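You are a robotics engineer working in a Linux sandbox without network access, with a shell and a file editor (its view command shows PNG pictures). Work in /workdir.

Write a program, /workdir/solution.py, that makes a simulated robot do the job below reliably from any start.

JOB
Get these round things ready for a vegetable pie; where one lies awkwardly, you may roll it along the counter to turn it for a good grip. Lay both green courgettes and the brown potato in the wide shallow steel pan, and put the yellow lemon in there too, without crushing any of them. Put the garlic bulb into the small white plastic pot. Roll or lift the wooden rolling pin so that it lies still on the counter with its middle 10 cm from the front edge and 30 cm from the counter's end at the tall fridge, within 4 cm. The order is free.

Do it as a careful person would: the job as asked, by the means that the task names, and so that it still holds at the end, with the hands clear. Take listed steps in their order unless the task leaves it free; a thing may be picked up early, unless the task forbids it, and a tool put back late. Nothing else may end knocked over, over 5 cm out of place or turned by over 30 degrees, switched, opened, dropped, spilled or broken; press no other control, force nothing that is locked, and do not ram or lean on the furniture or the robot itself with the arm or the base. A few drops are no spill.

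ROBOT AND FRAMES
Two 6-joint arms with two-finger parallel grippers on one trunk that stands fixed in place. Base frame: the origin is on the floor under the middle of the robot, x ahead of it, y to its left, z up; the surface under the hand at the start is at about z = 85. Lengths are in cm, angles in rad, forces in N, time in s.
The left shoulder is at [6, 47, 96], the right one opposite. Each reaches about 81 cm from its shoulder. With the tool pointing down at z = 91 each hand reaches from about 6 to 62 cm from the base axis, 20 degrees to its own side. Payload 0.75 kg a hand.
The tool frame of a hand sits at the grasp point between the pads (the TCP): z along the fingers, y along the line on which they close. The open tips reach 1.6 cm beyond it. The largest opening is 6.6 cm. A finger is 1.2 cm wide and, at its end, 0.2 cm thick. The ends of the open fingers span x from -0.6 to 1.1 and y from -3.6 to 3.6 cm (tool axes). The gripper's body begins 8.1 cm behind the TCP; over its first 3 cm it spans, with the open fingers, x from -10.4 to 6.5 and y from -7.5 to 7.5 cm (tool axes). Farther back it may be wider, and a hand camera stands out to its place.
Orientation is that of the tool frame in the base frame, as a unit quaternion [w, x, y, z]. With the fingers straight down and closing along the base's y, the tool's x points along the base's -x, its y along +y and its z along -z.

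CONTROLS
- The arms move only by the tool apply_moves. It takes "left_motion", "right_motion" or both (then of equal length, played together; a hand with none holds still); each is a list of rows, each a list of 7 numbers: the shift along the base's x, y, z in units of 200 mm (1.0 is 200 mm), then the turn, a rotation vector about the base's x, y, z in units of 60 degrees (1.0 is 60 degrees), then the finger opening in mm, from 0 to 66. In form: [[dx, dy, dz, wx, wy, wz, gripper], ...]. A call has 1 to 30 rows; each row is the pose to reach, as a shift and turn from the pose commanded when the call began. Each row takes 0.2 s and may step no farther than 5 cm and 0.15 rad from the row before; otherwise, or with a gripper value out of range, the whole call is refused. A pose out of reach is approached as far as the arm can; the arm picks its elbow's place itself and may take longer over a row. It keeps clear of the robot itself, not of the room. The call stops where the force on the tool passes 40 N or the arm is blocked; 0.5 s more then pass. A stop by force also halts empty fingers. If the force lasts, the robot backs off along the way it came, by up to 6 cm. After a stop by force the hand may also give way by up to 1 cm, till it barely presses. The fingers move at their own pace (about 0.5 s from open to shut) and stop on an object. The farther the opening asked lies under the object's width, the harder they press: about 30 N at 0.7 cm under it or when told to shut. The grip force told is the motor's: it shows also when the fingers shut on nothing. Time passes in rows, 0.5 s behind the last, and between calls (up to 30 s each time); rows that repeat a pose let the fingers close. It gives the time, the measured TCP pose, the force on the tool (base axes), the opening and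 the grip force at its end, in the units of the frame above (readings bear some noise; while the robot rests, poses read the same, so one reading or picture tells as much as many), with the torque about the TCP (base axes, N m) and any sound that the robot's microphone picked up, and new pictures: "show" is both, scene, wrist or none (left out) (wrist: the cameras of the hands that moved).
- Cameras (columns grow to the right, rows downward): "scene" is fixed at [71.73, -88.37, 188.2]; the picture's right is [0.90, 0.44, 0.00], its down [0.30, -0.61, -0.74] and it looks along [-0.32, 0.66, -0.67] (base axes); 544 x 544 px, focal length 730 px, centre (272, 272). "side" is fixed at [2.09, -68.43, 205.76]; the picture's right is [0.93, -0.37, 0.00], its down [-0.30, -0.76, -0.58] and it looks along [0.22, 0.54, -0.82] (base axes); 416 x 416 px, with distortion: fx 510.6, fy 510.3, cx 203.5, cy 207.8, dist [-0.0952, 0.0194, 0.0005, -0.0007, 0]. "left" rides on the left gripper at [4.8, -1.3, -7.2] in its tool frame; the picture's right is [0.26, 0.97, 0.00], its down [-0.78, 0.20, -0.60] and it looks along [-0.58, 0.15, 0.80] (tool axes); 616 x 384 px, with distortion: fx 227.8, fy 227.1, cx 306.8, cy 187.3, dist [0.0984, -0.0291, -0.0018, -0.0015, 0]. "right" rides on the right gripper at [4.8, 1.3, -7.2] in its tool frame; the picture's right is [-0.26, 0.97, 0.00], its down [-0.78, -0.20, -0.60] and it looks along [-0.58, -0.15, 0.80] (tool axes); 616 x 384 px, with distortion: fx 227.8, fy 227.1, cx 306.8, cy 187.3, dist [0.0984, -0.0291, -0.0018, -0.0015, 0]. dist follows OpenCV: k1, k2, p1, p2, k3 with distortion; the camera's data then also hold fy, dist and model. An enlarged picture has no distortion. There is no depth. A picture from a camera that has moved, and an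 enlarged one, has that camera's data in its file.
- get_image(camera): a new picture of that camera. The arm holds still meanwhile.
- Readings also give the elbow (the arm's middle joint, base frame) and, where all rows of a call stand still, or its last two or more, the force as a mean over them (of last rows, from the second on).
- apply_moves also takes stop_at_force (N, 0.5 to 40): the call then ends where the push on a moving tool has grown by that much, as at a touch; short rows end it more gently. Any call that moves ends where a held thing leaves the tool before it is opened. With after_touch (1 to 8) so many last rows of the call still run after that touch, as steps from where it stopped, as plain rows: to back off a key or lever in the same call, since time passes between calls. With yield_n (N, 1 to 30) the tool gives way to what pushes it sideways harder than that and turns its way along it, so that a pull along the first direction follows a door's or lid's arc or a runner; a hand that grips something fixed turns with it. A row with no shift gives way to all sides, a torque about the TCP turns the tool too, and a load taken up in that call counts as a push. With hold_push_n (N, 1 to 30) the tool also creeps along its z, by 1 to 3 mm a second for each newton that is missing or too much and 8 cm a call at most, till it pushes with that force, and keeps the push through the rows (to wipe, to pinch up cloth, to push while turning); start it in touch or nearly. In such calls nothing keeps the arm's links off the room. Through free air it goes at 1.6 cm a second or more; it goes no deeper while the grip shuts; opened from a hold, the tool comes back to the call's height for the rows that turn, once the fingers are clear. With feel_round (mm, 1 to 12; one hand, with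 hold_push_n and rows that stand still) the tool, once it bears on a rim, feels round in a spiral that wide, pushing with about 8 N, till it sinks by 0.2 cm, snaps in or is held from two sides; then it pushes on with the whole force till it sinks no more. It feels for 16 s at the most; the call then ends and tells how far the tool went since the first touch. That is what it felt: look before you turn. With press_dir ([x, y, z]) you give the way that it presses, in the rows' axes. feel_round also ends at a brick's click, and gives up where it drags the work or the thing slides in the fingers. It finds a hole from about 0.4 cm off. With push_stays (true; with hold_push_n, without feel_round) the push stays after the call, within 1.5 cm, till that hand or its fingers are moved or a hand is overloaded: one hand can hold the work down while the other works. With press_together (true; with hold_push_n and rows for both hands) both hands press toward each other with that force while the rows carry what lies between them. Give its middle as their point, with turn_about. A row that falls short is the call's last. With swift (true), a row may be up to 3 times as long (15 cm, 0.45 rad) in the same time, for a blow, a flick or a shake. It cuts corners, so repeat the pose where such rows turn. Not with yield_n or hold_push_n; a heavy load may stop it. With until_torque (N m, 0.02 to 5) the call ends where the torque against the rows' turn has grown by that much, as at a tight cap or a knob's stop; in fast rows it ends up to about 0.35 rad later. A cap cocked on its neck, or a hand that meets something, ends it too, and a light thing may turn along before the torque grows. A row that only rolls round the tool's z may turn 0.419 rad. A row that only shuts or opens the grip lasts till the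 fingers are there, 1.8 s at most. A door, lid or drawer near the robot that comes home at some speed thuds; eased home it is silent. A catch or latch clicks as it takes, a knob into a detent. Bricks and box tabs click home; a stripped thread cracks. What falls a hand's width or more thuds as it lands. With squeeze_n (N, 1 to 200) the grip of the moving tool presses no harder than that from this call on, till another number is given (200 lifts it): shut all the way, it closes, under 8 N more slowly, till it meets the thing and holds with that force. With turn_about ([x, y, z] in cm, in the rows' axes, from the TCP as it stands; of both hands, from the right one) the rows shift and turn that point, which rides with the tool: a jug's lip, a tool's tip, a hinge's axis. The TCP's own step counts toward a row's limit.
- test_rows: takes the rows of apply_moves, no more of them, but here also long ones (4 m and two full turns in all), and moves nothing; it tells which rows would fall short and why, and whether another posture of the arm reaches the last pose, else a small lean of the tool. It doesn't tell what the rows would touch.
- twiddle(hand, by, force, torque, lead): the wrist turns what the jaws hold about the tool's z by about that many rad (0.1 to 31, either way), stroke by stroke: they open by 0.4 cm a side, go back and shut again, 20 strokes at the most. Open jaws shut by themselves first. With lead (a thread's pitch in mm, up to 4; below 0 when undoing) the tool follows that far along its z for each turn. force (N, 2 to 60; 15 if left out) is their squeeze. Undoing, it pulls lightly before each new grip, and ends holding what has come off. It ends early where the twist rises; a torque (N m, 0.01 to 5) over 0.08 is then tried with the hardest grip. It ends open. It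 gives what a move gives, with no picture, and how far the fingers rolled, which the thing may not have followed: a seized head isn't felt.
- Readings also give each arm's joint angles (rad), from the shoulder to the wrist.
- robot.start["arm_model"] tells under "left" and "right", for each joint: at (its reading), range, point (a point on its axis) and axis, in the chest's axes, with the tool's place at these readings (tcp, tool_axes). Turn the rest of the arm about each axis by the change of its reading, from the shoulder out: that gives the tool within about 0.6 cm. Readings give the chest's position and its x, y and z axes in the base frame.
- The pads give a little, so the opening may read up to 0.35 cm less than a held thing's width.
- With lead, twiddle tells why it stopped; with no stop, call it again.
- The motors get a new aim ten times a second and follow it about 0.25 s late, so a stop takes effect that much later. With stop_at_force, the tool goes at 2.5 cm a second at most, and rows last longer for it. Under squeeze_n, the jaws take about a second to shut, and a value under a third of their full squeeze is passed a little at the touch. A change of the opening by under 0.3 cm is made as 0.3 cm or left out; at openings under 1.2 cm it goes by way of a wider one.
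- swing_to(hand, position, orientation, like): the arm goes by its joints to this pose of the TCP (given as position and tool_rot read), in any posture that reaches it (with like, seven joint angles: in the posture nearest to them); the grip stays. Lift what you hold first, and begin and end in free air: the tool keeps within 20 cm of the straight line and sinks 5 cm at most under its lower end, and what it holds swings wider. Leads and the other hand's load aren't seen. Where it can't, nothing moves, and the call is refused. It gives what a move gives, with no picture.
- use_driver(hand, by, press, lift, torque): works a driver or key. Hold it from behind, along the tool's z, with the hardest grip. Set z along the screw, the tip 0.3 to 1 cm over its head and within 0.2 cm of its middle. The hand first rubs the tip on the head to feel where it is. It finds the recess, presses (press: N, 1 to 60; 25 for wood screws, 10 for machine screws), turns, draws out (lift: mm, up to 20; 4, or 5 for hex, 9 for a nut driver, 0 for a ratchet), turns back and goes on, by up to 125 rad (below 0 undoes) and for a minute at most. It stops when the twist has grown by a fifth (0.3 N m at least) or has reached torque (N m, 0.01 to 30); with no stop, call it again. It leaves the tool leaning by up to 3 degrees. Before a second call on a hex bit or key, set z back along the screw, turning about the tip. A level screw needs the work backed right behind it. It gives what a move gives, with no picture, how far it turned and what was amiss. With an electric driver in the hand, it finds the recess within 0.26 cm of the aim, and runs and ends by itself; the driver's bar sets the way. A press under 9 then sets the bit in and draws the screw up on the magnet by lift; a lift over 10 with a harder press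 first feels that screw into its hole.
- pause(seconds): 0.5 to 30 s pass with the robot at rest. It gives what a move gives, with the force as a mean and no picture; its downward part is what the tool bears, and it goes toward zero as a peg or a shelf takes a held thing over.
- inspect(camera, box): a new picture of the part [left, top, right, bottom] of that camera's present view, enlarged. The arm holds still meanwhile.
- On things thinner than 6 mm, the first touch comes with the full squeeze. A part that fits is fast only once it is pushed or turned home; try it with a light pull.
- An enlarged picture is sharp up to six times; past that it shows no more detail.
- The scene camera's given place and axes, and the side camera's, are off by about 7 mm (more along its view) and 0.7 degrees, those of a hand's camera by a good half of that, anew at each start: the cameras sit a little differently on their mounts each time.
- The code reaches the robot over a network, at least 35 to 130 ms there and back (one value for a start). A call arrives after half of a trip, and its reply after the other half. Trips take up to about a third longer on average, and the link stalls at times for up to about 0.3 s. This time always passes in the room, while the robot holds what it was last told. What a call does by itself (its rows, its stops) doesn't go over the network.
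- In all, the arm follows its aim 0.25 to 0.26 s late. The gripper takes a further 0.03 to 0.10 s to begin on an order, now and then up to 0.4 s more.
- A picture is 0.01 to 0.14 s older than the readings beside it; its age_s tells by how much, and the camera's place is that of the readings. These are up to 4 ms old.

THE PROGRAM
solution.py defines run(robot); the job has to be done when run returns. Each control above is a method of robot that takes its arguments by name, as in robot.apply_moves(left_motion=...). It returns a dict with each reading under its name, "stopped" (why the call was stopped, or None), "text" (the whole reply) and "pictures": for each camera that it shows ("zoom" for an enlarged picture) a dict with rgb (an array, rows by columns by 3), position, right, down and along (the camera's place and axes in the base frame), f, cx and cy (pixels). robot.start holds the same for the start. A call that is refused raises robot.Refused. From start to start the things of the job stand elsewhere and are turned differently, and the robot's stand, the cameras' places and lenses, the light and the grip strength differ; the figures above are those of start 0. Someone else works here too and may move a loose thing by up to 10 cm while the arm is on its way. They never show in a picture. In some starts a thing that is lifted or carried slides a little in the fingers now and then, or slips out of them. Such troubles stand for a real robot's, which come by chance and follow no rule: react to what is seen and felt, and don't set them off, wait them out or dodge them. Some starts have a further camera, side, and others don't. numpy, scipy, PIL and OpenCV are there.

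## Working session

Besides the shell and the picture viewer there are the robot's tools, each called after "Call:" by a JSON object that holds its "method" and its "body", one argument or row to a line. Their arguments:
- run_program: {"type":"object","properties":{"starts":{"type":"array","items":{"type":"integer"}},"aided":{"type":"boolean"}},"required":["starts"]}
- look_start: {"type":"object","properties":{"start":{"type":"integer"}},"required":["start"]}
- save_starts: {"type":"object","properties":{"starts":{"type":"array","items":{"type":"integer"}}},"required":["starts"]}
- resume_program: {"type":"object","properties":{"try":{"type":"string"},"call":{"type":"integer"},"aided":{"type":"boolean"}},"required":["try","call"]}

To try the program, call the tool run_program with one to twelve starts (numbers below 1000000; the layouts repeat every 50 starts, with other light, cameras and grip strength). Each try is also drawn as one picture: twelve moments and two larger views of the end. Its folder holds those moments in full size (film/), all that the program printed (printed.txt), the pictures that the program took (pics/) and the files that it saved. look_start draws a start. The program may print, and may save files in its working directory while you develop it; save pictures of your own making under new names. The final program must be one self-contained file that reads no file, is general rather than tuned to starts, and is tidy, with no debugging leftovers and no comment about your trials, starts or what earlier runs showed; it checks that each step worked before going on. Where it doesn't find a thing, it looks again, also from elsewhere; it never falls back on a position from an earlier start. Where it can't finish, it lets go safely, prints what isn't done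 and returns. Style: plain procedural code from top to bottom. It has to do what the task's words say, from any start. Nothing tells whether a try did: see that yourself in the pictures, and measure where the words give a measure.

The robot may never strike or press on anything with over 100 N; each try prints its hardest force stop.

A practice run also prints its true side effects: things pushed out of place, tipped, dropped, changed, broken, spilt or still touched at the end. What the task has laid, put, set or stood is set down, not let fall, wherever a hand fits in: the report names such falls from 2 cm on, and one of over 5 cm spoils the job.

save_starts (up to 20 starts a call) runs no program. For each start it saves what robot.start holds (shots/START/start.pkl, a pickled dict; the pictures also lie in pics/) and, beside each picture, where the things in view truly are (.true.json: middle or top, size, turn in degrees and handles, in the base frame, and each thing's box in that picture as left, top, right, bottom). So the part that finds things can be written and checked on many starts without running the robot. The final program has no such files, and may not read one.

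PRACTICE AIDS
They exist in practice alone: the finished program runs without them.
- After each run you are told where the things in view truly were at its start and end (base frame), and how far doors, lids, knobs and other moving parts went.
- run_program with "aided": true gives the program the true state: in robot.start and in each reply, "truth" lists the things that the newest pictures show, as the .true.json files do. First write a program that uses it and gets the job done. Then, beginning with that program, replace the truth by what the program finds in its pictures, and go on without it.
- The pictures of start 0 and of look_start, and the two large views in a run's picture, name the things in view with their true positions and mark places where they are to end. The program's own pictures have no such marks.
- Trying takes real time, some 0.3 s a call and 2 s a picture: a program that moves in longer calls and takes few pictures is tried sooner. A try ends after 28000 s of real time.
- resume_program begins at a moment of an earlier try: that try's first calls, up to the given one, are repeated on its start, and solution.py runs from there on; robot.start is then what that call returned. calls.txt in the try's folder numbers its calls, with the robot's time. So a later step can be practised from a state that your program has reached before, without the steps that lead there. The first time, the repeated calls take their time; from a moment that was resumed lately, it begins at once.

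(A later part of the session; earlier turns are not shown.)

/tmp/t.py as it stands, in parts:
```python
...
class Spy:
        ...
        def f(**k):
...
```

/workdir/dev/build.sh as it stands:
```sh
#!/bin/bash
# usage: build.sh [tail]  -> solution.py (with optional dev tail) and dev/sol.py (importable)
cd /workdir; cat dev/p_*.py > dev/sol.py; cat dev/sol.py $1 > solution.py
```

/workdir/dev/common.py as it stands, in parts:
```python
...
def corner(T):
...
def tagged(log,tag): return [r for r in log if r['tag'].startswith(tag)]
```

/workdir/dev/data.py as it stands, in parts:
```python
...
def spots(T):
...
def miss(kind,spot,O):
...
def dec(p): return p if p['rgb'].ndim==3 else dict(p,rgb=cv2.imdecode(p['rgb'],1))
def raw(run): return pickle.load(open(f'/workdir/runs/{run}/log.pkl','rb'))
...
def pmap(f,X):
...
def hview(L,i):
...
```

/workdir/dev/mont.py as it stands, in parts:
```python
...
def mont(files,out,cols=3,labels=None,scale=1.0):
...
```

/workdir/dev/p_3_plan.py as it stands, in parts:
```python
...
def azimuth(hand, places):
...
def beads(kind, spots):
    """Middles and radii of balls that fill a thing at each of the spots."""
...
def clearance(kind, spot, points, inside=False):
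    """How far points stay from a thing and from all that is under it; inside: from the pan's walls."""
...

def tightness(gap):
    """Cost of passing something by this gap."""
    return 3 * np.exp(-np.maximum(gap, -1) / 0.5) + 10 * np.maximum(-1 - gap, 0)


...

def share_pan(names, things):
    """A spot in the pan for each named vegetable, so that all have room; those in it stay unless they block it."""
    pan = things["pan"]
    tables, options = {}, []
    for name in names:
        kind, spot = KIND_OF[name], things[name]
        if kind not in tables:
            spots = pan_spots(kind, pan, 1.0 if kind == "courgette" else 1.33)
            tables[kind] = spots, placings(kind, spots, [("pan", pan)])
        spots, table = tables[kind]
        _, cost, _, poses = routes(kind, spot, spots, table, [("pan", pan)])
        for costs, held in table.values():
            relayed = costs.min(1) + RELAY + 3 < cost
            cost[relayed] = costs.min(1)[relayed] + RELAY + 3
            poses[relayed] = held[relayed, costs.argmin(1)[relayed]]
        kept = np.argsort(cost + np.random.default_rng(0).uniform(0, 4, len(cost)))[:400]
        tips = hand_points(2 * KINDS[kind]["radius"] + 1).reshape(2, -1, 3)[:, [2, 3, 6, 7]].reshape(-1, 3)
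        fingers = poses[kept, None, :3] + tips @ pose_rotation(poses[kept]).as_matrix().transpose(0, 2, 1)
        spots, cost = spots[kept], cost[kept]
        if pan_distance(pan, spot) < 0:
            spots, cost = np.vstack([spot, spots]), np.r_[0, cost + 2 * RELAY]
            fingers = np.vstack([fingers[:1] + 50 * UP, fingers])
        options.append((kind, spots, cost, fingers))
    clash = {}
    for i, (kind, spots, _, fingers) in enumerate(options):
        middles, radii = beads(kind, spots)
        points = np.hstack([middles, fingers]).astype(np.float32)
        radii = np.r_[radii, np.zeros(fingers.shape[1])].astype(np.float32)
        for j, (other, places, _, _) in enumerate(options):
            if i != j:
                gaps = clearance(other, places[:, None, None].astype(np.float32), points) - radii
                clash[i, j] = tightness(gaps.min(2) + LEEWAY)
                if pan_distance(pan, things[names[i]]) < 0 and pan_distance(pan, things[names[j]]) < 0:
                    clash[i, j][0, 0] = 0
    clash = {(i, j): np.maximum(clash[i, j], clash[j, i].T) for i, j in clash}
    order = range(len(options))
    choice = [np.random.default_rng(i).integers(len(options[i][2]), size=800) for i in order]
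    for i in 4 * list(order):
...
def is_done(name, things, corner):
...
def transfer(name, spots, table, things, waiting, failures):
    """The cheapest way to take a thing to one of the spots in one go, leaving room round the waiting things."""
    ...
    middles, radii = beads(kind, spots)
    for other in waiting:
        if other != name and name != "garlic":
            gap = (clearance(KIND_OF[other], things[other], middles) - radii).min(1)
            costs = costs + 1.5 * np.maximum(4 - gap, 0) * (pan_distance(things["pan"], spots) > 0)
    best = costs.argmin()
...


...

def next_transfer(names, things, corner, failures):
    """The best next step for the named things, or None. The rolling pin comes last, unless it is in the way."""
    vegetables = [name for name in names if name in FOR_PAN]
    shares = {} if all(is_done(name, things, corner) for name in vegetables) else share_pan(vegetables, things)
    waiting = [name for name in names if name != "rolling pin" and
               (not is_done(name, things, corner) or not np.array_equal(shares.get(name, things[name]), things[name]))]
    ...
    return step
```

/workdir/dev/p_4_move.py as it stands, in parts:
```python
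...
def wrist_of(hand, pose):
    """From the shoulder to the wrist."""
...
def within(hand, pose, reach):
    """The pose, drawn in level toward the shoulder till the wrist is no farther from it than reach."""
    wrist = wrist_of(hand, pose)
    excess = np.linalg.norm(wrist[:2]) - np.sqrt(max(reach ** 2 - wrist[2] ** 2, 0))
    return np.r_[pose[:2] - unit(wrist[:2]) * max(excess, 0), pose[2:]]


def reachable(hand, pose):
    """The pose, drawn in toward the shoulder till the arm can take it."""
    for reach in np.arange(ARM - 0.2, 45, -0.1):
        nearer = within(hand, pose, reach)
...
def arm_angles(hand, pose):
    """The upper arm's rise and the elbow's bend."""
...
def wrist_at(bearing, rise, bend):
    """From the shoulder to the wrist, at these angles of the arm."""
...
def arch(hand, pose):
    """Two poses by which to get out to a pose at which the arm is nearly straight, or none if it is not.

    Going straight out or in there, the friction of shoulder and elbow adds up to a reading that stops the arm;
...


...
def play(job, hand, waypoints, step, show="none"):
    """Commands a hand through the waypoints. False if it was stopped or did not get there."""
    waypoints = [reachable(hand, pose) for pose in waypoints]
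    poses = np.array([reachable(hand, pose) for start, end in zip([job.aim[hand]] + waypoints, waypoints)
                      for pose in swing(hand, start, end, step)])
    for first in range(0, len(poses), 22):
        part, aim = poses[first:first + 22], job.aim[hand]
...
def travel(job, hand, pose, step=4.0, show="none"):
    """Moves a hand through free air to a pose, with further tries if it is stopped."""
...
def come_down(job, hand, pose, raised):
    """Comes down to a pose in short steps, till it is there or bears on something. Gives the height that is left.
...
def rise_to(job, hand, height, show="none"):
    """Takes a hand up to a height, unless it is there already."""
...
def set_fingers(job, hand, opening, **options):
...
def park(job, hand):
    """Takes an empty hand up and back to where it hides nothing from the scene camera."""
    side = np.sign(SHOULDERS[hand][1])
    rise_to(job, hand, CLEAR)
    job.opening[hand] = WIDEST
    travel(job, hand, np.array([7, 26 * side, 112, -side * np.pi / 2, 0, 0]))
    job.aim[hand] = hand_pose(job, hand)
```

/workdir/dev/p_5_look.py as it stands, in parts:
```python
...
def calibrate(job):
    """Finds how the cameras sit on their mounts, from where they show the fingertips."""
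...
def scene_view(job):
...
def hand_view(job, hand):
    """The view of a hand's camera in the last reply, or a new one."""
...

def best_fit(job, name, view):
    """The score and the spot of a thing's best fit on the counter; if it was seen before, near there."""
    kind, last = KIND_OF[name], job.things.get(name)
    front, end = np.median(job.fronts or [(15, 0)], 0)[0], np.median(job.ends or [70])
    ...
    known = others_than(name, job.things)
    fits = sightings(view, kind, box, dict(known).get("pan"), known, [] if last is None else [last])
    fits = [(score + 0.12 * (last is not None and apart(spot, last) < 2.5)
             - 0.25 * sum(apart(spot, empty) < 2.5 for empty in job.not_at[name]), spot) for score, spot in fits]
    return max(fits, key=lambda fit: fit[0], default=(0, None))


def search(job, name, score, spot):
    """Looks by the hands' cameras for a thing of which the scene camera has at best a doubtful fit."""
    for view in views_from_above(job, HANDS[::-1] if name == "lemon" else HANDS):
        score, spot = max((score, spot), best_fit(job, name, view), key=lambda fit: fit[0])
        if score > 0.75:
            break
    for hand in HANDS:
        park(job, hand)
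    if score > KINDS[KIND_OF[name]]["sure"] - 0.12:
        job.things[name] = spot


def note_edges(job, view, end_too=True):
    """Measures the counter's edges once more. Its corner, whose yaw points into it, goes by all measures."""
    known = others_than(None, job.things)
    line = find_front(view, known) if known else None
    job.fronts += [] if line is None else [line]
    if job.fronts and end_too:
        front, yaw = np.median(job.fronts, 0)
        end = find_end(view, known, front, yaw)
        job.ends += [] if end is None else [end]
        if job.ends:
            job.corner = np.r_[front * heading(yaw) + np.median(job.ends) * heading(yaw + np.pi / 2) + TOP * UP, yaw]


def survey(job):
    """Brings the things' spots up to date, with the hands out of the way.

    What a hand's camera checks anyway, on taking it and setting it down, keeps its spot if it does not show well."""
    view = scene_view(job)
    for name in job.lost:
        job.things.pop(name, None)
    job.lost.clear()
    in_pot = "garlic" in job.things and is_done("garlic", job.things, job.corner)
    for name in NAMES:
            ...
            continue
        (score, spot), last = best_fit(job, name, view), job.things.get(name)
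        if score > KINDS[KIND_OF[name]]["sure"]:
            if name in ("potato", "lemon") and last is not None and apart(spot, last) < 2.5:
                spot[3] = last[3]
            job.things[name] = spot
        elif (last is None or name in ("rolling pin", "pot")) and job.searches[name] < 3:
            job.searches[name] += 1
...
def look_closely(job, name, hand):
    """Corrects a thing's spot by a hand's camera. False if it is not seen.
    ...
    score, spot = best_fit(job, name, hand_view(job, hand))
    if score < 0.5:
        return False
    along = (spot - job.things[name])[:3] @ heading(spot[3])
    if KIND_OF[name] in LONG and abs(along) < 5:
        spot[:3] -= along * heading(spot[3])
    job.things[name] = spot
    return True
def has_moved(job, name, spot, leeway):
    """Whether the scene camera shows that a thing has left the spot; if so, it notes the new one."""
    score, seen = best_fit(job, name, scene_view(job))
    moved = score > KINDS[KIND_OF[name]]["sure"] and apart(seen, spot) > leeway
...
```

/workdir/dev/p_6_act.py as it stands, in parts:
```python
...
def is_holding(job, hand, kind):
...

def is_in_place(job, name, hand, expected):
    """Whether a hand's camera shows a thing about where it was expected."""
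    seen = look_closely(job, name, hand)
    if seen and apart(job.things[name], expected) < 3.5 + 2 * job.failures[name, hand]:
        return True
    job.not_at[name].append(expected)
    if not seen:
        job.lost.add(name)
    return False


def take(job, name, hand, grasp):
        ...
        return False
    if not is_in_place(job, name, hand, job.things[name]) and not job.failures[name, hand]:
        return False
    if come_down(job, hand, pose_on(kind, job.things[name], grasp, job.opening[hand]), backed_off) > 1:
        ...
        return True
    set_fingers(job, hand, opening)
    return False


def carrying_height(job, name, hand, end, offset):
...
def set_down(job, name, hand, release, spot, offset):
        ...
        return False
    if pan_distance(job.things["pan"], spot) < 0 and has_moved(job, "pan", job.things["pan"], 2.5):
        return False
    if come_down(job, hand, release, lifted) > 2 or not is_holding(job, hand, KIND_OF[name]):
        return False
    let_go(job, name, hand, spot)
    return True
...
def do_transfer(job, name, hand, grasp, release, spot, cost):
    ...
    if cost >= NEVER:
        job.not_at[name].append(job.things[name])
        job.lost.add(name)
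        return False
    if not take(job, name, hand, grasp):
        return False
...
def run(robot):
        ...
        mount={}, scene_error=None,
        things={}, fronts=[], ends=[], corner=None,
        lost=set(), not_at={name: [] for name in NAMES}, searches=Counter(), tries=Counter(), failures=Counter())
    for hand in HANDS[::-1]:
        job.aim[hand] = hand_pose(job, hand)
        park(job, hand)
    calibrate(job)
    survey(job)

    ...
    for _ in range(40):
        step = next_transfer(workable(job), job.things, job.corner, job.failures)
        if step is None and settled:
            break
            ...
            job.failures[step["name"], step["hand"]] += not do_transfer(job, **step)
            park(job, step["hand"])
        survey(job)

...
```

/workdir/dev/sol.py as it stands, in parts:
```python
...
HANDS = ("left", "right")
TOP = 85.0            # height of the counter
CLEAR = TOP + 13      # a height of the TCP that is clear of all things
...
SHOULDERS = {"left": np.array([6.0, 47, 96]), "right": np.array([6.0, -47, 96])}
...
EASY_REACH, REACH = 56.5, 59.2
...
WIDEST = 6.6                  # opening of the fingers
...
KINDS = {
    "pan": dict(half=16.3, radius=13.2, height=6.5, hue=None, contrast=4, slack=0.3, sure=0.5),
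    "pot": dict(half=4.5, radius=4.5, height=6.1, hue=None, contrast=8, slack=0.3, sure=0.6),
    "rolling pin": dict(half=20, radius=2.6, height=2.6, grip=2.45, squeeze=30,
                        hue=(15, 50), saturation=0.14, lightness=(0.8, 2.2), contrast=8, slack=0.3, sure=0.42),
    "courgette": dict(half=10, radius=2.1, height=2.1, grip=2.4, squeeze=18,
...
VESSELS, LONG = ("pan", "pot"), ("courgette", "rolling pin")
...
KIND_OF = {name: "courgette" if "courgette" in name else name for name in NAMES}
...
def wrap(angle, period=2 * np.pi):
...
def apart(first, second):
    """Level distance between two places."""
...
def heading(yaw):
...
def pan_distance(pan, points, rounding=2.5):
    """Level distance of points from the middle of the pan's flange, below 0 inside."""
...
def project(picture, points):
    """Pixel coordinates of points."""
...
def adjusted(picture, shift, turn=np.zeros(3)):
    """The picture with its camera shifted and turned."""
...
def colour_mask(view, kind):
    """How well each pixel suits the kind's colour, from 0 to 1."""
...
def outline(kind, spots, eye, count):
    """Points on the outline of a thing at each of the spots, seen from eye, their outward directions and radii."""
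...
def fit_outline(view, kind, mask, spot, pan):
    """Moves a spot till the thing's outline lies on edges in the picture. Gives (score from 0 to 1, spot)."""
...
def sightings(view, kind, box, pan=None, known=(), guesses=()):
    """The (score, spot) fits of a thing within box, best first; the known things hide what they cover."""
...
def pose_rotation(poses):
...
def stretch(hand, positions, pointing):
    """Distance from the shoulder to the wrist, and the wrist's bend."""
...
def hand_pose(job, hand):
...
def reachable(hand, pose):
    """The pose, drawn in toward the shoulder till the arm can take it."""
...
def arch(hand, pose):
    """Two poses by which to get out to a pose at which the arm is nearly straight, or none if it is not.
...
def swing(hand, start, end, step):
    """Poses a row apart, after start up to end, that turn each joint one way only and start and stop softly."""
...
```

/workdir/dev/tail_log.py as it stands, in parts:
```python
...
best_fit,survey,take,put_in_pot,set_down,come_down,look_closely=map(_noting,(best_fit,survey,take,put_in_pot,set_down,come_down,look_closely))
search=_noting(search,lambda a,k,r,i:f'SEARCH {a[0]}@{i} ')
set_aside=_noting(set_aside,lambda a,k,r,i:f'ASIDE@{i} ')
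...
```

```bash
cd /workdir && export OMP_NUM_THREADS=1; python dev/t_log.py 017_start215 1-24 | cut -c1-200 | head -30; python - <<'E' | head -30
import sys; sys.path.insert(0,'dev')
from data import *
L=raw('017_start215'); print(L[0]['text'][:1200]); print(L[12]['text'][:400])
E
```

```text
1  l 14 d [-22.9   7.1   1.8] at [  7.1  25.7 112.2] [-89.  -1.   0.] far 42.1 err [ 0.1 -0.3  0.2] [ 0.7 -0.9  0.4] F [  1. -11.   6.] op 6.59 0.1  
2  l 15 d [ 36.9  -3.7 -12.2] at [43.5 22.5 99.9] [-142.   -1.   -1.] far 51.2 err [-0.5  0.5 -0.1] [-0.6 -1.1 -1.4] F [-14.   8.  -5.] op 6.59 0.0  
3 inspect 
4  l 3 d [0. 0. 0.] at [43.7 22.5 99.9] [-142.   -1.   -1.] far 51.3 err F [-8.  6. -1.] op 0.0 23.3  
5 inspect 
6  l 3 d [0. 0. 0.] at [43.7 22.5 99.9] [-142.   -1.   -2.] far 51.3 err F [-5.  3.  0.] op 6.55 0.0  
7  l 7 d [ -8. -14.   0.] at [37.3 10.1 99.7] [-137.   -1.   -0.] far 54.2 err [ 1.3  2.1 -0.3] [-0.5 -0.8 -0.3] F [-5. 29. -8.] op 6.55 0.0  
8 inspect 
9  l 3 d [0. 0. 0.] at [37.3 10.  99.7] [-137.   -1.   -0.] far 54.2 err F [-5. 25. -6.] op 0.0 23.5  
10 inspect 
11  l 3 d [0. 0. 0.] at [37.3 10.  99.7] [-137.   -1.   -0.] far 54.3 err F [-5. 26. -6.] op 6.59 0.1  
12  l 13 d [-29.  18.  12.] at [ 32.1  12.7 102. ] [-118.   -4.    3.] far 51.6 err [ 25.1 -13.3 -10. ] [-27.6  -3.5   2.8] F [-10.  13.  -5.] op 6.59 0.0 STOP 
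13  l 18 d [-25.1  13.3  10. ] at [  7.4  25.3 112. ] [-90.   1.   0.] far 42.1 err [ 0.4 -0.7  0. ] [-0.2  0.9  0.2] F [  2. -11.   7.] op 6.59 0.0  
14 get_image scene
15 pan0 l 13 d [32.5 -6.5  3. ] at [ 39.8  19.2 114.8] [-40.  -0. -20.] far 52.8 err [-0.1  0.4 -0.2] [-0.  -0.1  0.3] F [-12.  10.  -9.] op 6.59 0.0  
16 pan1 l 2 d [ 2.  -1.7  0. ] at [ 41.9  17.5 114.8] [-40.  -0. -20.] far 54.6 err [-0.1  0.4 -0.2] [ 0.1 -0.1 -0.2] F [-13.   9. -12.] op 6.59 0.0  
17 pan2 l 2 d [-0.5  0.4  5. ] at [ 42.   17.6 118.7] [-40.  -0. -33.] far 53.2 err [ 0.5  0.1 -1.3] [-0.  -0.2  1.5] F [ 13. -11.  12.] op 6.59 0.0  
18 pan3 l 4 d [  3.7  -3.1 -10. ] at [ 45.1  14.9 109.9] [-40.  -0. -20.] far 54.5 err [-0.1  0.5 -0.1] [-0.1 -0.2 -0.2] F [-15.  12. -11.] op 6.59 0.1  
19 pan4 l 2 d [-2.2  1.8 -2. ] at [ 43.3  16.3 106.8] [-40.  -0. -30.] far 47.5 err [ 0.3  0.1 -1.2] [-0.1 -0.2  1.6] F [ 12. -11.   4.] op 6.59 0.1  
20  l 14 d [-36.    9.8   4. ] at [  7.  26. 112.] [-90.  -0.  -0.] far 41.6 err [ 0.  0. -0.] [ 0.4 -0.2 -0.2] F [  2. -11.   7.] op 6.59 0.0  
time: 0.0
left_position: [29.92, 18.94, 110.23]
left_tool_rot: [-0.004, 0.001, 1.0, 0.004]
left_contact_force: [0.4, -0.3, 0.1]
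left_torque: [0.05, -0.02, -0.01]
left_opening: 6.59
left_finger_force: 0.0
left_joint angles: [0.864, 0.049, 0.0, 1.372, 0.002, 1.731, 0.862]
left_elbow: [10.82, 41.39, 125.71]
right_position: [28.77, -3.71, 110.0]
right_tool_rot: [-0.004, -0.001, 1.0, -0.006]
right_contact_force: [-0.8, -0.8, -0.4]
right_torque: [-0.03, -0.03, -0.01]
right_opening: 6.59
right_finger_force: 0.0
right_joint angles: [1.086, 0.609, 0.0, 0.524, 0.002, 2.025, 1.084]
right_elbow: [16.3, -27.51, 117.19]
chest position: [0.0, -0.0, 96.01]
chest axes: [[1.0, 0.0, 0.0], [0.0, 1.0, 0.0], [0.0, 0.0, 1.0]]
time: 19.2
left_position: [32.06, 12.66, 101.98]
left_tool_rot: [-0.039, 0.855, 0.517, 0.005]
left_contact_force: [-9.9, 13.3, -4.9]
left_torque: [0.3, 0.11, 0.01]
left_opening: 6.59
left_finger_force: 0.0
left_joint angles: [0.93, 0.304, 0.0, 1.299, -0.019, 1.614, -1.122]
left_elbow: [14.8, 35.2, 122.8]
right_position: [27.49, -4.09, 111.53]
right_tool_rot: [-0.008, -0.025, 1.0, 0.003]
```

View /workdir/runs/017_start215/film.png

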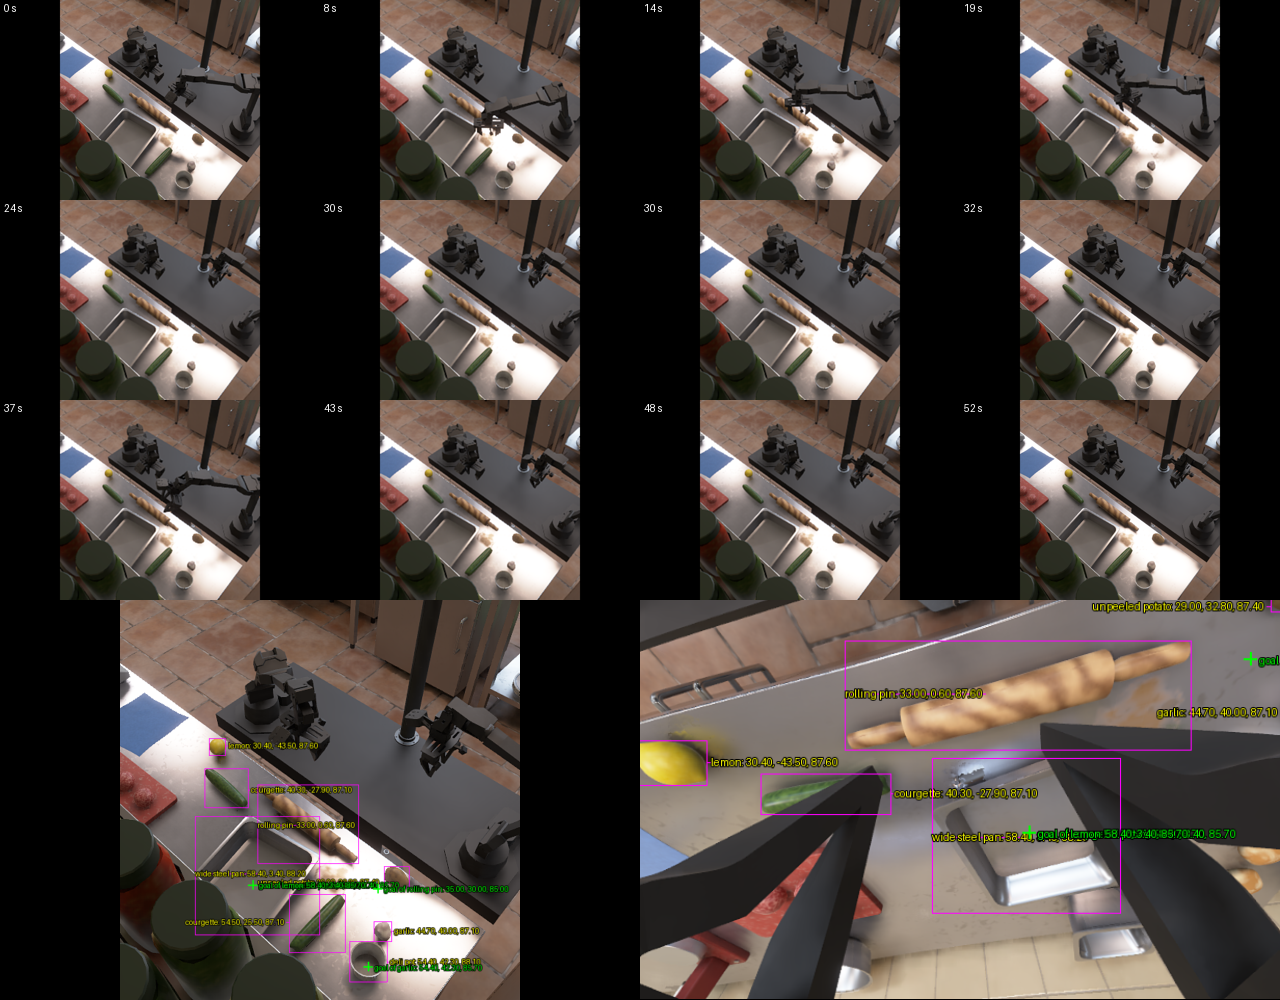

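```bash
cd /workdir && export OMP_NUM_THREADS=1; python - <<'E' | head -40
import sys; sys.path.insert(0,'dev')
from data import *
np.set_printoptions(precision=3,suppress=True,linewidth=200)
L=raw('017_start215'); job=NS(reading=L[0]); a=S.hand_pose(job,'right'); print(a)
end=np.array([7,-26,112,np.pi/2,0,0])
print(S.arch('right',a),S.arch('right',end))
P=S.swing('right',a,S.reachable('right',end),4.0)
Q=np.array([S.reachable('right',p) for p in P]); Q=np.vstack([a,Q])
print(np.c_[Q[1:],np.linalg.norm(np.diff(Q[:,:3],axis=0),axis=1),[S.stretch('right',p[:3],S.pose_rotation(p).apply(S.UP)) for p in P]])
E
```

```text
[ 28.77   -3.71  110.      0.002  -0.012   0.008]
[array([ 26.871,  -7.314, 110.   ,   0.002,  -0.012,   0.008]), array([ 23.131, -14.416, 123.191,   0.002,  -0.012,   0.008])] []
[[ 27.996  -3.94  110.488   0.046  -0.012   0.008   0.944  59.619   2.023]
 [ 26.448  -4.49  111.404   0.133  -0.011   0.007   1.881  59.191   2.011]
 [ 24.142  -5.533 112.616   0.264  -0.01    0.007   2.806  58.404   1.992]
 [ 21.879  -6.826 113.622   0.394  -0.009   0.006   2.793  57.445   1.972]
 [ 19.687  -8.351 114.41    0.525  -0.008   0.005   2.785  56.316   1.953]
 [ 17.588 -10.089 114.968   0.656  -0.007   0.005   2.781  55.021   1.934]
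 [ 15.606 -12.016 115.29    0.786  -0.006   0.004   2.783  53.564   1.915]
 [ 13.759 -14.107 115.367   0.917  -0.005   0.003   2.791  51.95    1.895]
 [ 12.063 -16.334 115.196   1.048  -0.004   0.003   2.804  50.182   1.876]
 [ 10.531 -18.668 114.773   1.179  -0.003   0.002   2.823  48.266   1.857]
 [  9.174 -21.078 114.098   1.309  -0.002   0.001   2.847  46.208   1.838]
 [  7.996 -23.532 113.172   1.44   -0.001   0.001   2.876  44.013   1.82 ]
 [  7.312 -25.178 112.418   1.527  -0.      0.      1.935  42.478   1.807]
 [  7.    -26.    112.      1.571   0.      0.      0.973  41.689   1.801]]
```

```bash
cd /workdir/dev && export OMP_NUM_THREADS=1; cat > t_pan.py <<'E'
from data import *
R17=sorted(os.path.basename(d) for d in glob.glob('/workdir/runs/017_*'))
def one(run):
    L=raw(run); out=[]; ims=[]; rows=[]
    O=spots(tagged(L,'scene')[0]['truth']); t=O['pan'][0]
    for i,r in enumerate(L):
        if r['tag'].startswith('pan') and any(h in r['pictures'] for h in S.HANDS):
            h,v=hview(L,i)
            F=S.sightings(v,'pan',[30,75,-40,40],guesses=[t])
            near=lambda f:S.apart(f[1],t)<4 and abs(S.wrap(f[1][3]-t[3],np.pi))<.3
            g=[f for f in F if near(f)]; b=[f for f in F if not near(f)]
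            rows.append((int(r['tag'][3]),g[0][0] if g else 0,b[0][0] if b else 0,*(miss('pan',g[0][1],O) if g else [0,0,0])))
            im=v['rgb'][...,::-1].copy()
            for q in S.project(v,S.outline('pan',t,v['position'],60)[0]): cv2.circle(im,tuple(np.clip(q,-999,999).astype(int)),2,(0,255,0),-1)
            ims.append(im)
    return rows,ims
if __name__=='__main__':
    R=pmap(one,R17); A=np.array(sum([r[0] for r in R],[]))
    for k in range(5):
        Q=A[A[:,0]==k]; print(k,len(Q),'good',np.percentile(Q[:,1],[0,20,50,100]),'bad',np.percentile(Q[:,2],[50,80,100]),'wrong',(Q[:,2]>Q[:,1]).sum(),'mean',Q[:,3:].mean(0),'rms',np.sqrt((Q[:,3:]**2).mean(0)))
    mont(R[0][1]+R[4][1],'a.jpg',5,None,.5)
E
python t_pan.py | head
```

```text
0 23 good [0.3  0.6  0.65 0.81] bad [0.54 0.58 0.67] wrong 3 mean [-0.32 -0.21 -1.3 ] rms [1.79 0.98 2.57]
1 23 good [0.29 0.58 0.66 0.75] bad [0.49 0.56 0.68] wrong 3 mean [-0.52 -0.19 -1.23] rms [1.75 1.02 2.47]
2 23 good [0.44 0.57 0.65 0.77] bad [0.51 0.54 0.65] wrong 2 mean [-0.24 -0.17 -0.64] rms [1.92 1.43 2.71]
3 23 good [0.42 0.56 0.66 0.74] bad [0.48 0.53 0.57] wrong 2 mean [-0.49 -0.15 -0.61] rms [1.42 0.82 2.6 ]
4 23 good [0.44 0.56 0.62 0.76] bad [0.45 0.49 0.51] wrong 2 mean [-0.51 -0.29 -0.29] rms [1.2  0.99 2.78]
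```

View /workdir/dev/a.jpg

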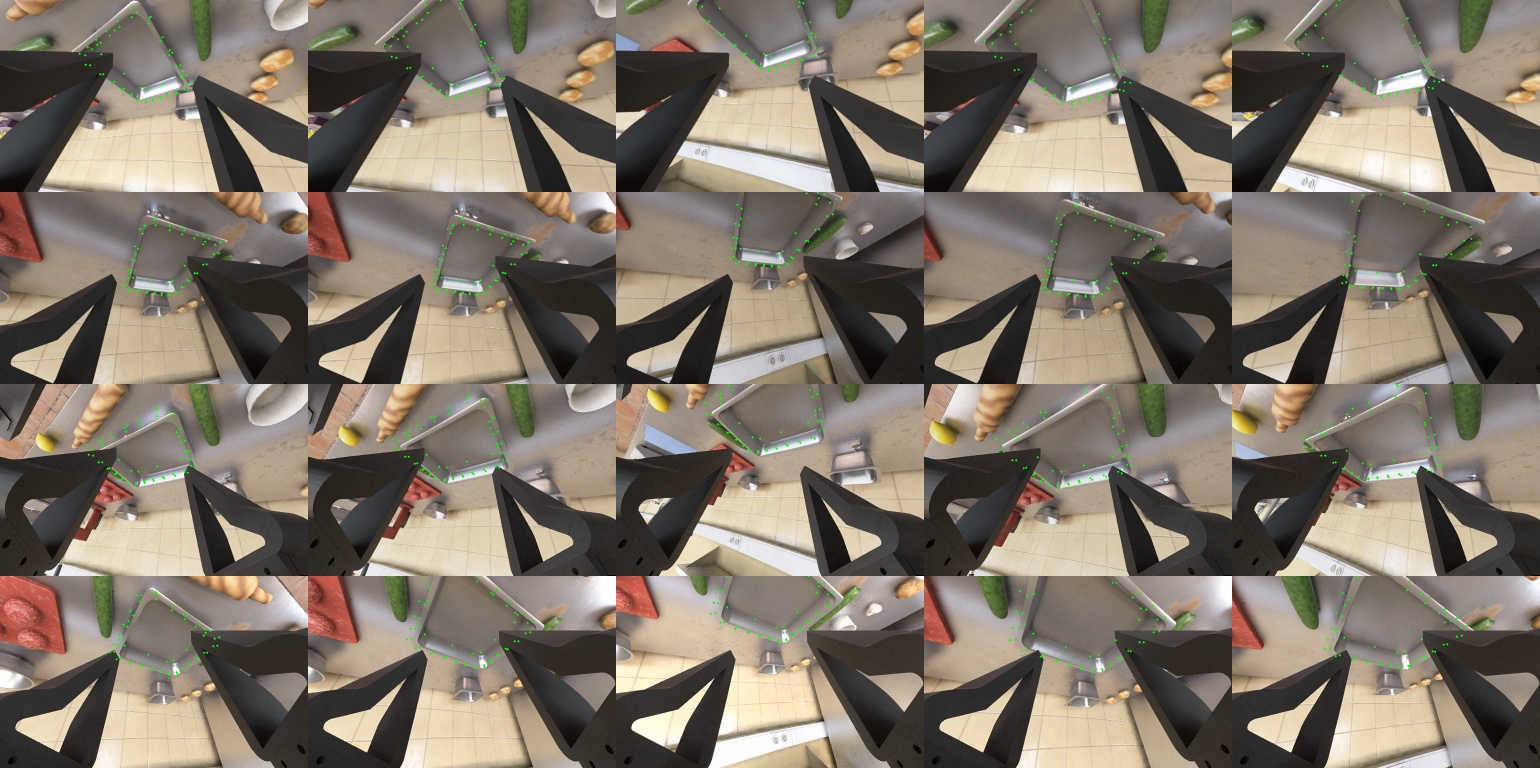

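```bash
cd /workdir/dev && cp -r /workdir/dev /tmp/dev_backup_017 2>/dev/null; python - <<'E'
import re
def sub(f,a,b):
    s=open(f).read(); assert s.count(a)==1,(f,a,s.count(a)); open(f,'w').write(s.replace(a,b))

# ---- moving
sub('p_4_move.py','''    wrist = wrist_of(hand, pose)
    if np.linalg.norm(wrist) < EASY_REACH + 0.3:
        return []
    foot = within(hand, pose, EASY_REACH)
    top = wrist_at(np.arctan2(wrist[1], wrist[0]), arm_angles(hand, foot)[0] + 0.025, arm_angles(hand, pose)[1] - 0.05)
    return [foot, np.r_[pose[:3] + top - wrist, pose[3:]]]
''','''    wrist = wrist_of(hand, pose)
    if np.linalg.norm(wrist) < EASY_REACH + 0.3:
        return []
    foot = within(hand, pose, EASY_REACH)
    top = wrist_at(np.arctan2(wrist[1], wrist[0]), arm_angles(hand, foot)[0] + 0.025, arm_angles(hand, pose)[1] - 0.05)
    top = np.r_[pose[:3] + top - wrist, pose[3:]]
    return [foot, top] if apart(reachable(hand, top), top) < 5 else []
''')
sub('p_4_move.py','''    """Two poses by which to get out to a pose at which the arm is nearly straight, or none if it is not.
''','''    """Two poses by which to get out to a pose at which the arm is nearly straight, or else none.
''')
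sub('p_4_move.py','''    waypoints = [reachable(hand, pose) for pose in waypoints]
    poses = np.array([reachable(hand, pose) for start, end in zip([job.aim[hand]] + waypoints, waypoints)
                      for pose in swing(hand, start, end, step)])
''','''    poses, waypoints = [job.aim[hand]], [reachable(hand, pose) for pose in waypoints]
    for start, end in zip(poses + waypoints, waypoints):
        for pose in swing(hand, start, end, step):
            last, pose = poses[-1], reachable(hand, pose)
            count = int(np.linalg.norm(pose[:3] - last[:3]) / 4.8) + 1
            poses += [np.r_[place, pose[3:]] for place in np.linspace(last[:3], pose[:3], count + 1)[1:]]
    poses = np.array(poses[1:])
''')
sub('p_4_move.py','''    """Takes an empty hand up and back to where it hides nothing from the scene camera."""
    side = np.sign(SHOULDERS[hand][1])
    rise_to(job, hand, CLEAR)
    job.opening[hand] = WIDEST
    travel(job, hand, np.array([7, 26 * side, 112, -side * np.pi / 2, 0, 0]))
    job.aim[hand] = hand_pose(job, hand)
''','''    """Takes an empty hand up and back, out of the way of the other hand and the scene camera. True once it is."""
    side = np.sign(SHOULDERS[hand][1])
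    rest = np.array([7, 26 * side, 112, -side * np.pi / 2, 0, 0])
    for _ in range(3):
        if np.linalg.norm(hand_pose(job, hand)[:3] - rest[:3]) < 5:
            return True
        if rise_to(job, hand, CLEAR):
            job.opening[hand] = WIDEST
            travel(job, hand, rest)
        job.aim[hand] = hand_pose(job, hand)
    return False
''')

# ---- looking
sub('p_5_look.py','''def best_fit(job, name, view):
    """The score and the spot of a thing's best fit on the counter; if it was seen before, near there."""
''','''def fits_of(job, name, view):
    """The (score, spot) fits of a thing on the free parts of the counter; if it was seen before, near there."""
''')
sub('p_5_look.py','''    fits = sightings(view, kind, box, dict(known).get("pan"), known, [] if last is None else [last])
    fits = [(score + 0.12 * (last is not None and apart(spot, last) < 2.5)
             - 0.25 * sum(apart(spot, empty) < 2.5 for empty in job.not_at[name]), spot) for score, spot in fits]
    return max(fits, key=lambda fit: fit[0], default=(0, None))
''','''    fits = sightings(view, kind, box, dict(known).get("pan"), known, [] if last is None else [last])
    solids = [thing for thing in known if thing[0] not in VESSELS and kind not in VESSELS]
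    return [(score, spot) for score, spot in fits if all(gap_between(kind, spot, *solid) > -2.2 for solid in solids)]


def best_fit(job, name, view, doubted=()):
    """The score and the spot of a thing's best fit. Its last spot counts for more, doubted spots for less."""
    last = job.things.get(name)
    fits = [(score + 0.12 * (last is not None and apart(spot, last) < 2.5)
             - 0.15 * sum(apart(spot, other) < 2.5 for other in doubted), spot)
            for score, spot in fits_of(job, name, view)]
    return max(fits, key=lambda fit: fit[0], default=(0, None))


def agreement(spot, fits):
    """The score that another camera's fits of the pan give to a spot."""
    return max((score * np.exp(-(apart(spot, other) / 5) ** 2 - (wrap(spot[3] - other[3], np.pi) / 0.3) ** 2)
                for score, other in fits), default=0)


def locate_pan(job, view):
    """Finds the pan by the scene camera and the hands' cameras together, as each may see only part of it."""
    job.things.pop("pan", None)
    from_scene, from_hands = fits_of(job, "pan", view), []
    middle = from_scene[0][1] if from_scene and from_scene[0][0] > KINDS["pan"]["sure"] else np.array([55.0, 0])
    for hand in HANDS:
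        bearing = azimuth(hand, middle)
        pose = np.r_[middle[:2] - 22 * heading(bearing)[:2], TOP + 23, bearing, 0, -0.5]
        if travel(job, hand, within(hand, pose, 55), show="wrist"):
            from_hands.append(fits_of(job, "pan", hand_view(job, hand)))
        park(job, hand)
    proposed = [spot for fits in from_hands for _, spot in fits[:2]]
    from_scene += [fit_outline(view, "pan", colour_mask(view, "pan"), spot, None) for spot in proposed]
    fits = [(score + sum(agreement(spot, fits) for fits in from_hands), spot)
            for score, spot in from_scene + [(0.2, spot) for spot in proposed]]
    score, spot = max(fits, key=lambda fit: fit[0], default=(0, None))
    if score > 0.3 * (1 + len(from_hands)):
        job.things["pan"] = spot
        job.not_at["pan"] = [other for score, other in from_scene if score > 0.45 and apart(other, spot) > 3]
''')
sub('p_5_look.py','best_fit(job, name, view), key=lambda fit: fit[0])\n        if score > 0.75','best_fit(job, name, view, job.not_at[name]), key=lambda fit: fit[0])\n        if score > 0.75')
sub('p_5_look.py','''        (score, spot), last = best_fit(job, name, view), job.things.get(name)
        if score > KINDS[KIND_OF[name]]["sure"]:
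            if name in ("potato", "lemon") and last is not None and apart(spot, last) < 2.5:
                spot[3] = last[3]
            job.things[name] = spot
''','''        (score, spot), last = best_fit(job, name, view, job.not_at[name]), job.things.get(name)
        sure = score > KINDS[KIND_OF[name]]["sure"]
        stayed = sure and last is not None and apart(spot, last) < 2.5
        if name == "pan" and not stayed:
            locate_pan(job, view)
        elif sure:
            job.things[name] = np.r_[spot[:3], last[3]] if stayed and name in ("potato", "lemon") else spot
''')
sub('p_5_look.py','''    if score < 0.5:
        return False
    along = (spot - job.things[name])[:3] @ heading(spot[3])
    if KIND_OF[name] in LONG and abs(along) < 5:
        spot[:3] -= along * heading(spot[3])
''','''    if score < KINDS[KIND_OF[name]]["sure"] - 0.1:
        return False
    if KIND_OF[name] in LONG:
        spot[:3] -= (spot - job.things[name])[:3] @ heading(spot[3]) * heading(spot[3])
''')
sub('p_5_look.py','score, seen = best_fit(job, name, scene_view(job))','score, seen = best_fit(job, name, scene_view(job), job.not_at[name])')

# ---- planning
sub('p_3_plan.py','''def tightness(gap):''','''def gap_between(kind, spots, other, other_spot):
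    """How far a thing at each of the spots stays from another."""
    middles, radii = beads(kind, spots)
    return (clearance(other, other_spot, middles) - radii).min(-1)


def tightness(gap):''')
sub('p_3_plan.py','''    middles, radii = beads(kind, spots)
    for other in waiting:
        if other != name and name != "garlic":
            gap = (clearance(KIND_OF[other], things[other], middles) - radii).min(1)
''','''    for other in waiting:
        if other != name and name != "garlic":
            gap = gap_between(kind, spots, KIND_OF[other], things[other])
''')
sub('p_3_plan.py','''def share_pan(names, things):
    """A spot in the pan for each named vegetable, so that all have room; those in it stay unless they block it."""
''','''def share_pan(names, things, blocked):
    """A spot in the pan for each named vegetable, so that all have room; those in it stay unless they are in the way.

    blocked holds the spots at which a hand could not come down."""
''')
sub('p_3_plan.py','''        kept = np.argsort(''','''        cost += sum(4 * (np.linalg.norm(spots[:, :2] - other[:2], axis=1) < 3.5) for other in blocked)
        kept = np.argsort(''')
sub('p_3_plan.py','def next_transfer(names, things, corner, failures):','def next_transfer(names, things, corner, failures, blocked):')
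sub('p_3_plan.py','''    shares = {} if all(is_done(name, things, corner) for name in vegetables) else share_pan(vegetables, things)
''','''    filled = all(is_done(name, things, corner) for name in vegetables)
    shares = {} if filled else share_pan(vegetables, things, blocked)
''')

# ---- acting
sub('p_6_act.py','''    """Whether a hand's camera shows a thing about where it was expected."""
    seen = look_closely(job, name, hand)
    if seen and apart(job.things[name], expected) < 3.5 + 2 * job.failures[name, hand]:
        return True
    job.not_at[name].append(expected)
    if not seen:
        job.lost.add(name)
    return False
''','''    """Whether a hand's camera shows a thing about where it was expected.

    Glare can hide it from there, so a spot that was doubted once and then found again is left to the grip."""
    if look_closely(job, name, hand):
        return apart(job.things[name], expected) < 3.5 + 2 * job.failures[name, hand]
    if any(apart(expected, spot) < 2.5 for spot in job.not_at[name]):
        return True
    doubt(job, name)
    return False
''')
sub('p_6_act.py','''def is_in_place(job''','''def doubt(job, name):
    """Has the next survey look for a thing afresh, and prefer other spots to its present one."""
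    job.not_at[name].append(job.things[name])
    job.lost.add(name)


def is_in_place(job''')
sub('p_6_act.py','''    if not is_in_place(job, name, hand, job.things[name]) and not job.failures[name, hand]:
''','''    if not is_in_place(job, name, hand, job.things[name]):
''')
sub('p_6_act.py','''    set_fingers(job, hand, opening)
    return False
''','''    set_fingers(job, hand, opening)
    doubt(job, name)
    return False
''')
sub('p_6_act.py','''    if pan_distance(job.things["pan"], spot) < 0 and has_moved(job, "pan", job.things["pan"], 2.5):
        return False
    if come_down(job, hand, release, lifted) > 2 or not is_holding(job, hand, KIND_OF[name]):
        return False
''','''    in_pan = pan_distance(job.things["pan"], spot) < 0
    if in_pan and has_moved(job, "pan", job.things["pan"], 2.5):
        job.lost.add("pan")
        return False
    if come_down(job, hand, release, lifted) > 2:
        job.blocked.append(spot)
        job.lost.update(["pan"] * int(in_pan))
        return False
    if not is_holding(job, hand, KIND_OF[name]):
        return False
''')
sub('p_6_act.py','''        job.not_at[name].append(job.things[name])
        job.lost.add(name)
        return False
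    if not take''','''        doubt(job, name)
        return False
    if not take''')
sub('p_6_act.py','''        things={}, fronts=[], ends=[], corner=None,
''','''        things={}, fronts=[], ends=[], corner=None, blocked=[],
''')
sub('p_6_act.py','''    for hand in HANDS[::-1]:
        job.aim[hand] = hand_pose(job, hand)
        park(job, hand)
    calibrate(job)
''','''    job.aim = {hand: hand_pose(job, hand) for hand in HANDS}
    if not all([park(job, hand) for hand in HANDS[::-1]]):
        print("Nothing is done: an arm does not move.")
        return
    calibrate(job)
''')
sub('p_6_act.py','job.corner, job.failures)\n','job.corner, job.failures, job.blocked)\n')
sub('p_6_act.py','''            park(job, step["hand"])
''','''            if not park(job, step["hand"]):
                print("The", step["hand"], "arm is stuck.")
                break
''')
E
sed -i 's/^search=_noting(search/locate_pan=_noting(locate_pan,lambda a,k,r,i:f"PAN@{i} ")\nsearch=_noting(search/' tail_log.py
./build.sh dev/tail_log.py; cat > t_first.py <<'E'
"first survey on 017 logs with recorded pan views; start paths on all shots"
from data import *
class Bot:
    def __init__(s,p): s.p=p
    def get_image(s,camera): return dict(pictures=dict(scene=s.p))
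def one(run):
    L=raw(run); r=tagged(L,'scene')[0]; O=spots(r['truth']); c=corner(L[0]['truth'])
    V={}
    for i,q in enumerate(L):
        if q['tag']=='pan4' and q['pictures']: h,v=hview(L,i); V[h]=v
    job=NS(robot=Bot(dec(r['pictures']['scene'])),scene_error=L[0]['cal'][0],things={},corner=None,fronts=[],ends=[],lost=set(),not_at={n:[] for n in S.NAMES},searches=S.Counter())
    srch=[]
    def search(job,name,score,spot):
        srch.append((name,round(float(score),2))); k=S.KIND_OF[name]
        job.things[name]=max(O[k],key=lambda t:min([S.apart(t,s) for s in job.things.values()]+[99]))
    S.search=search; S.views_from_above=lambda *a:[]; S.travel=lambda job,hand,*a,**k:hand in V; S.park=lambda *a:True; S.hand_view=lambda job,hand:V[hand]
    out=''
    for k in range(2):
        S.survey(job)
        E={n[:3]:miss(S.KIND_OF[n],s,O)[:2].round(1).tolist() for n,s in job.things.items() if np.hypot(*miss(S.KIND_OF[n],s,O)[:2])>1.2}
        out+=f' | search {srch} off {E} pan {miss("pan",job.things.get("pan"),O).round(1)} na{len(job.not_at["pan"])}'
    ce=np.r_[[f[0]-c[0] for f in job.fronts],np.subtract(job.ends,c[1])]
    return f'{run[9:]}{out} edges {np.round(ce,1)}'
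print('\n'.join(pmap(one,sorted(os.path.basename(d) for d in glob.glob('/workdir/runs/017_*')))))
E
export OMP_NUM_THREADS=1; python t_first.py 2>&1 | head -30
```

```text
multiprocessing.pool.RemoteTraceback: 
"""
Traceback (most recent call last):
  File "/workdir/dev/t_first.py", line 10, in one
    if q['tag']=='pan4' and q['pictures']: h,v=hview(L,i); V[h]=v
                                               ~~~~~^^^^^
  File "/workdir/dev/data.py", line 43, in hview
    return h,S.hand_view(NS(reading=r,mount=L[0]['cal'][1]),h)
             ~~~~~~~~~~~^^^^^^^^^^^^^^^^^^^^^^^^^^^^^^^^^^^^^^
  File "/workdir/dev/t_first.py", line 16, in <lambda>
    S.search=search; S.views_from_above=lambda *a:[]; S.travel=lambda job,hand,*a,**k:hand in V; S.park=lambda *a:True; S.hand_view=lambda job,hand:V[hand]
                                                                                                                                                    ~^^^^^^
KeyError: 'right'
"""

The above exception was the direct cause of the following exception:

Traceback (most recent call last):
  File "/workdir/dev/t_first.py", line 24, in <module>
    print('\n'.join(pmap(one,sorted(os.path.basename(d) for d in glob.glob('/workdir/runs/017_*')))))
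                    ~~~~^^^^^^^^^^^^^^^^^^^^^^^^^^^^^^^^^^^^^^^^^^^^^^^^^^^^^^^^^^^^^^^^^^^^^^^^^^^
  File "/workdir/dev/data.py", line 40, in pmap
    with mp.Pool(2) as p: return p.map(f,X,1)
                                 ~~~~~^^^^^^^
```

```bash
cd /workdir/dev && sed -i 's/^def one(run):\n    L=raw/X/' t_first.py && python - <<'E'
s=open('t_first.py').read()
s=s.replace("def one(run):\n","HV=S.hand_view\ndef one(run):\n    S.hand_view=HV\n")
open('t_first.py','w').write(s)
E
export OMP_NUM_THREADS=1; python t_first.py 2>&1 | cut -c1-330| head -30
```

```text
115 | search [] off {} pan [-0.2 -0.   0.4] na6 | search [] off {} pan [-0.  -0.  -0.3] na6 edges [-0.4 -0.4 -0.4 -0.4 -0.1 -0.1 -0.2]
157 | search [] off {} pan [ 0.2 -0.4 -0.8] na4 | search [] off {} pan [ 0.2 -0.4 -0.9] na4 edges [ 0.2  0.2  0.2  0.2 -0.7 -1.4 -1.4]
163 | search [] off {} pan [ 0.5 -0.2 -0.1] na12 | search [] off {} pan [ 0.5 -0.3 -0.2] na12 edges [-0.2 -0.2 -0.2 -0.2  0.3  0.3  0.3]
166 | search [] off {} pan [-0.1  0.6 -0.1] na4 | search [] off {} pan [-0.1  0.5  0.1] na4 edges [-0.2 -0.2 -0.2 -0.2 -0.1 -0.  -0. ]
206 | search [] off {} pan [ 0.  -0.2 -0.4] na4 | search [] off {} pan [ 0.  -0.1 -0.3] na4 edges [-0.4 -0.4 -0.4 -0.4 -0.5 -0.5 -0.5]
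208 | search [('second courgette', 0.31)] off {} pan [ 0.   0.1 -0.5] na11 | search [('second courgette', 0.31)] off {} pan [ 0.1  0.1 -0.7] na11 edges [-0.  -0.  -0.  -0.  -0.3 -0.3 -0.4]
209 | search [] off {} pan [-0.2 -0.1 -0.6] na4 | search [] off {} pan [-0.2 -0.1 -0.1] na4 edges [-0.2 -0.2 -0.2 -0.2 -0.4 -0.3 -0.3]
215 | search [] off {} pan [-0.1  0.1  0. ] na6 | search [] off {} pan [-0.1  0.2  0. ] na6 edges [-0.2 -0.2 -0.2 -0.2  0.2 -0.2 -0.2]
218 | search [] off {} pan [-0.  -0.5  1.1] na3 | search [] off {} pan [-0.  -0.3  0.1] na3 edges [ 0.6  0.4  0.4  0.4 -0.9 -1.  -1. ]
252 | search [] off {} pan [-0.3  0.2 -0.6] na5 | search [] off {} pan [-0.3  0.2 -0.4] na5 edges [-0.2 -0.2 -0.2 -0.2 -0.3  0.1  0.1]
265 | search [] off {} pan [-0.1 -0.6 -0.3] na6 | search [] off {} pan [-0.1 -0.9 -0.5] na6 edges [-0.4 -0.4 -0.4 -0.4  1.   1.1  1. ]
269 | search [('rolling pin', 0.14), ('lemon', 0.05), ('garlic', 0.58)] off {} pan [-0.   0.2  0.6] na2 | search [('rolling pin', 0.14), ('lemon', 0.05), ('garlic', 0.58), ('rolling pin', 0.3)] off {} pan [0.  0.2 0.7] na2 edges [ 0.2  0.2  0.2  0.2 -0.7 -0.9 -0.9]
```

```bash
cd /workdir/dev && export OMP_NUM_THREADS=1; python - <<'E' | head
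from data import *
ims=[];labs=[]
for s in (269,208,163,218,166,265):
    L=raw(f'017_start{s}'); r=tagged(L,'scene')[0]; p=dec(r['pictures']['scene']); O=spots(r['truth']); O={**spots(L[0]['truth']),**O}
    im=p['rgb'][...,::-1].copy(); v=S.adjusted(p,*L[0]['cal'][0])
    for k,ss in O.items():
        for t in ss:
            for q in S.project(v,S.outline(k,t,v['position'],24)[0]): cv2.circle(im,tuple(np.clip(q,-999,999).astype(int)),1,(0,255,0),-1)
    ims.append(im); labs.append(str(s)); print(s,np.round(p['position']),list(L[0]['pictures']))
mont(ims,'a.jpg',3,labs,1)
E
```

```text
269 [-38. -69. 200.] ['scene', 'right', 'left', 'side']
208 [  92. -142.  207.] ['scene', 'right', 'left', 'side']
163 [ 18. -88. 151.] ['scene', 'right', 'left', 'side']
218 [ 28. -57. 179.] ['scene', 'right', 'left', 'side']
166 [ -2. -71. 175.] ['scene', 'right', 'left', 'side']
265 [  45. -196.  224.] ['scene', 'right', 'left', 'side']
```

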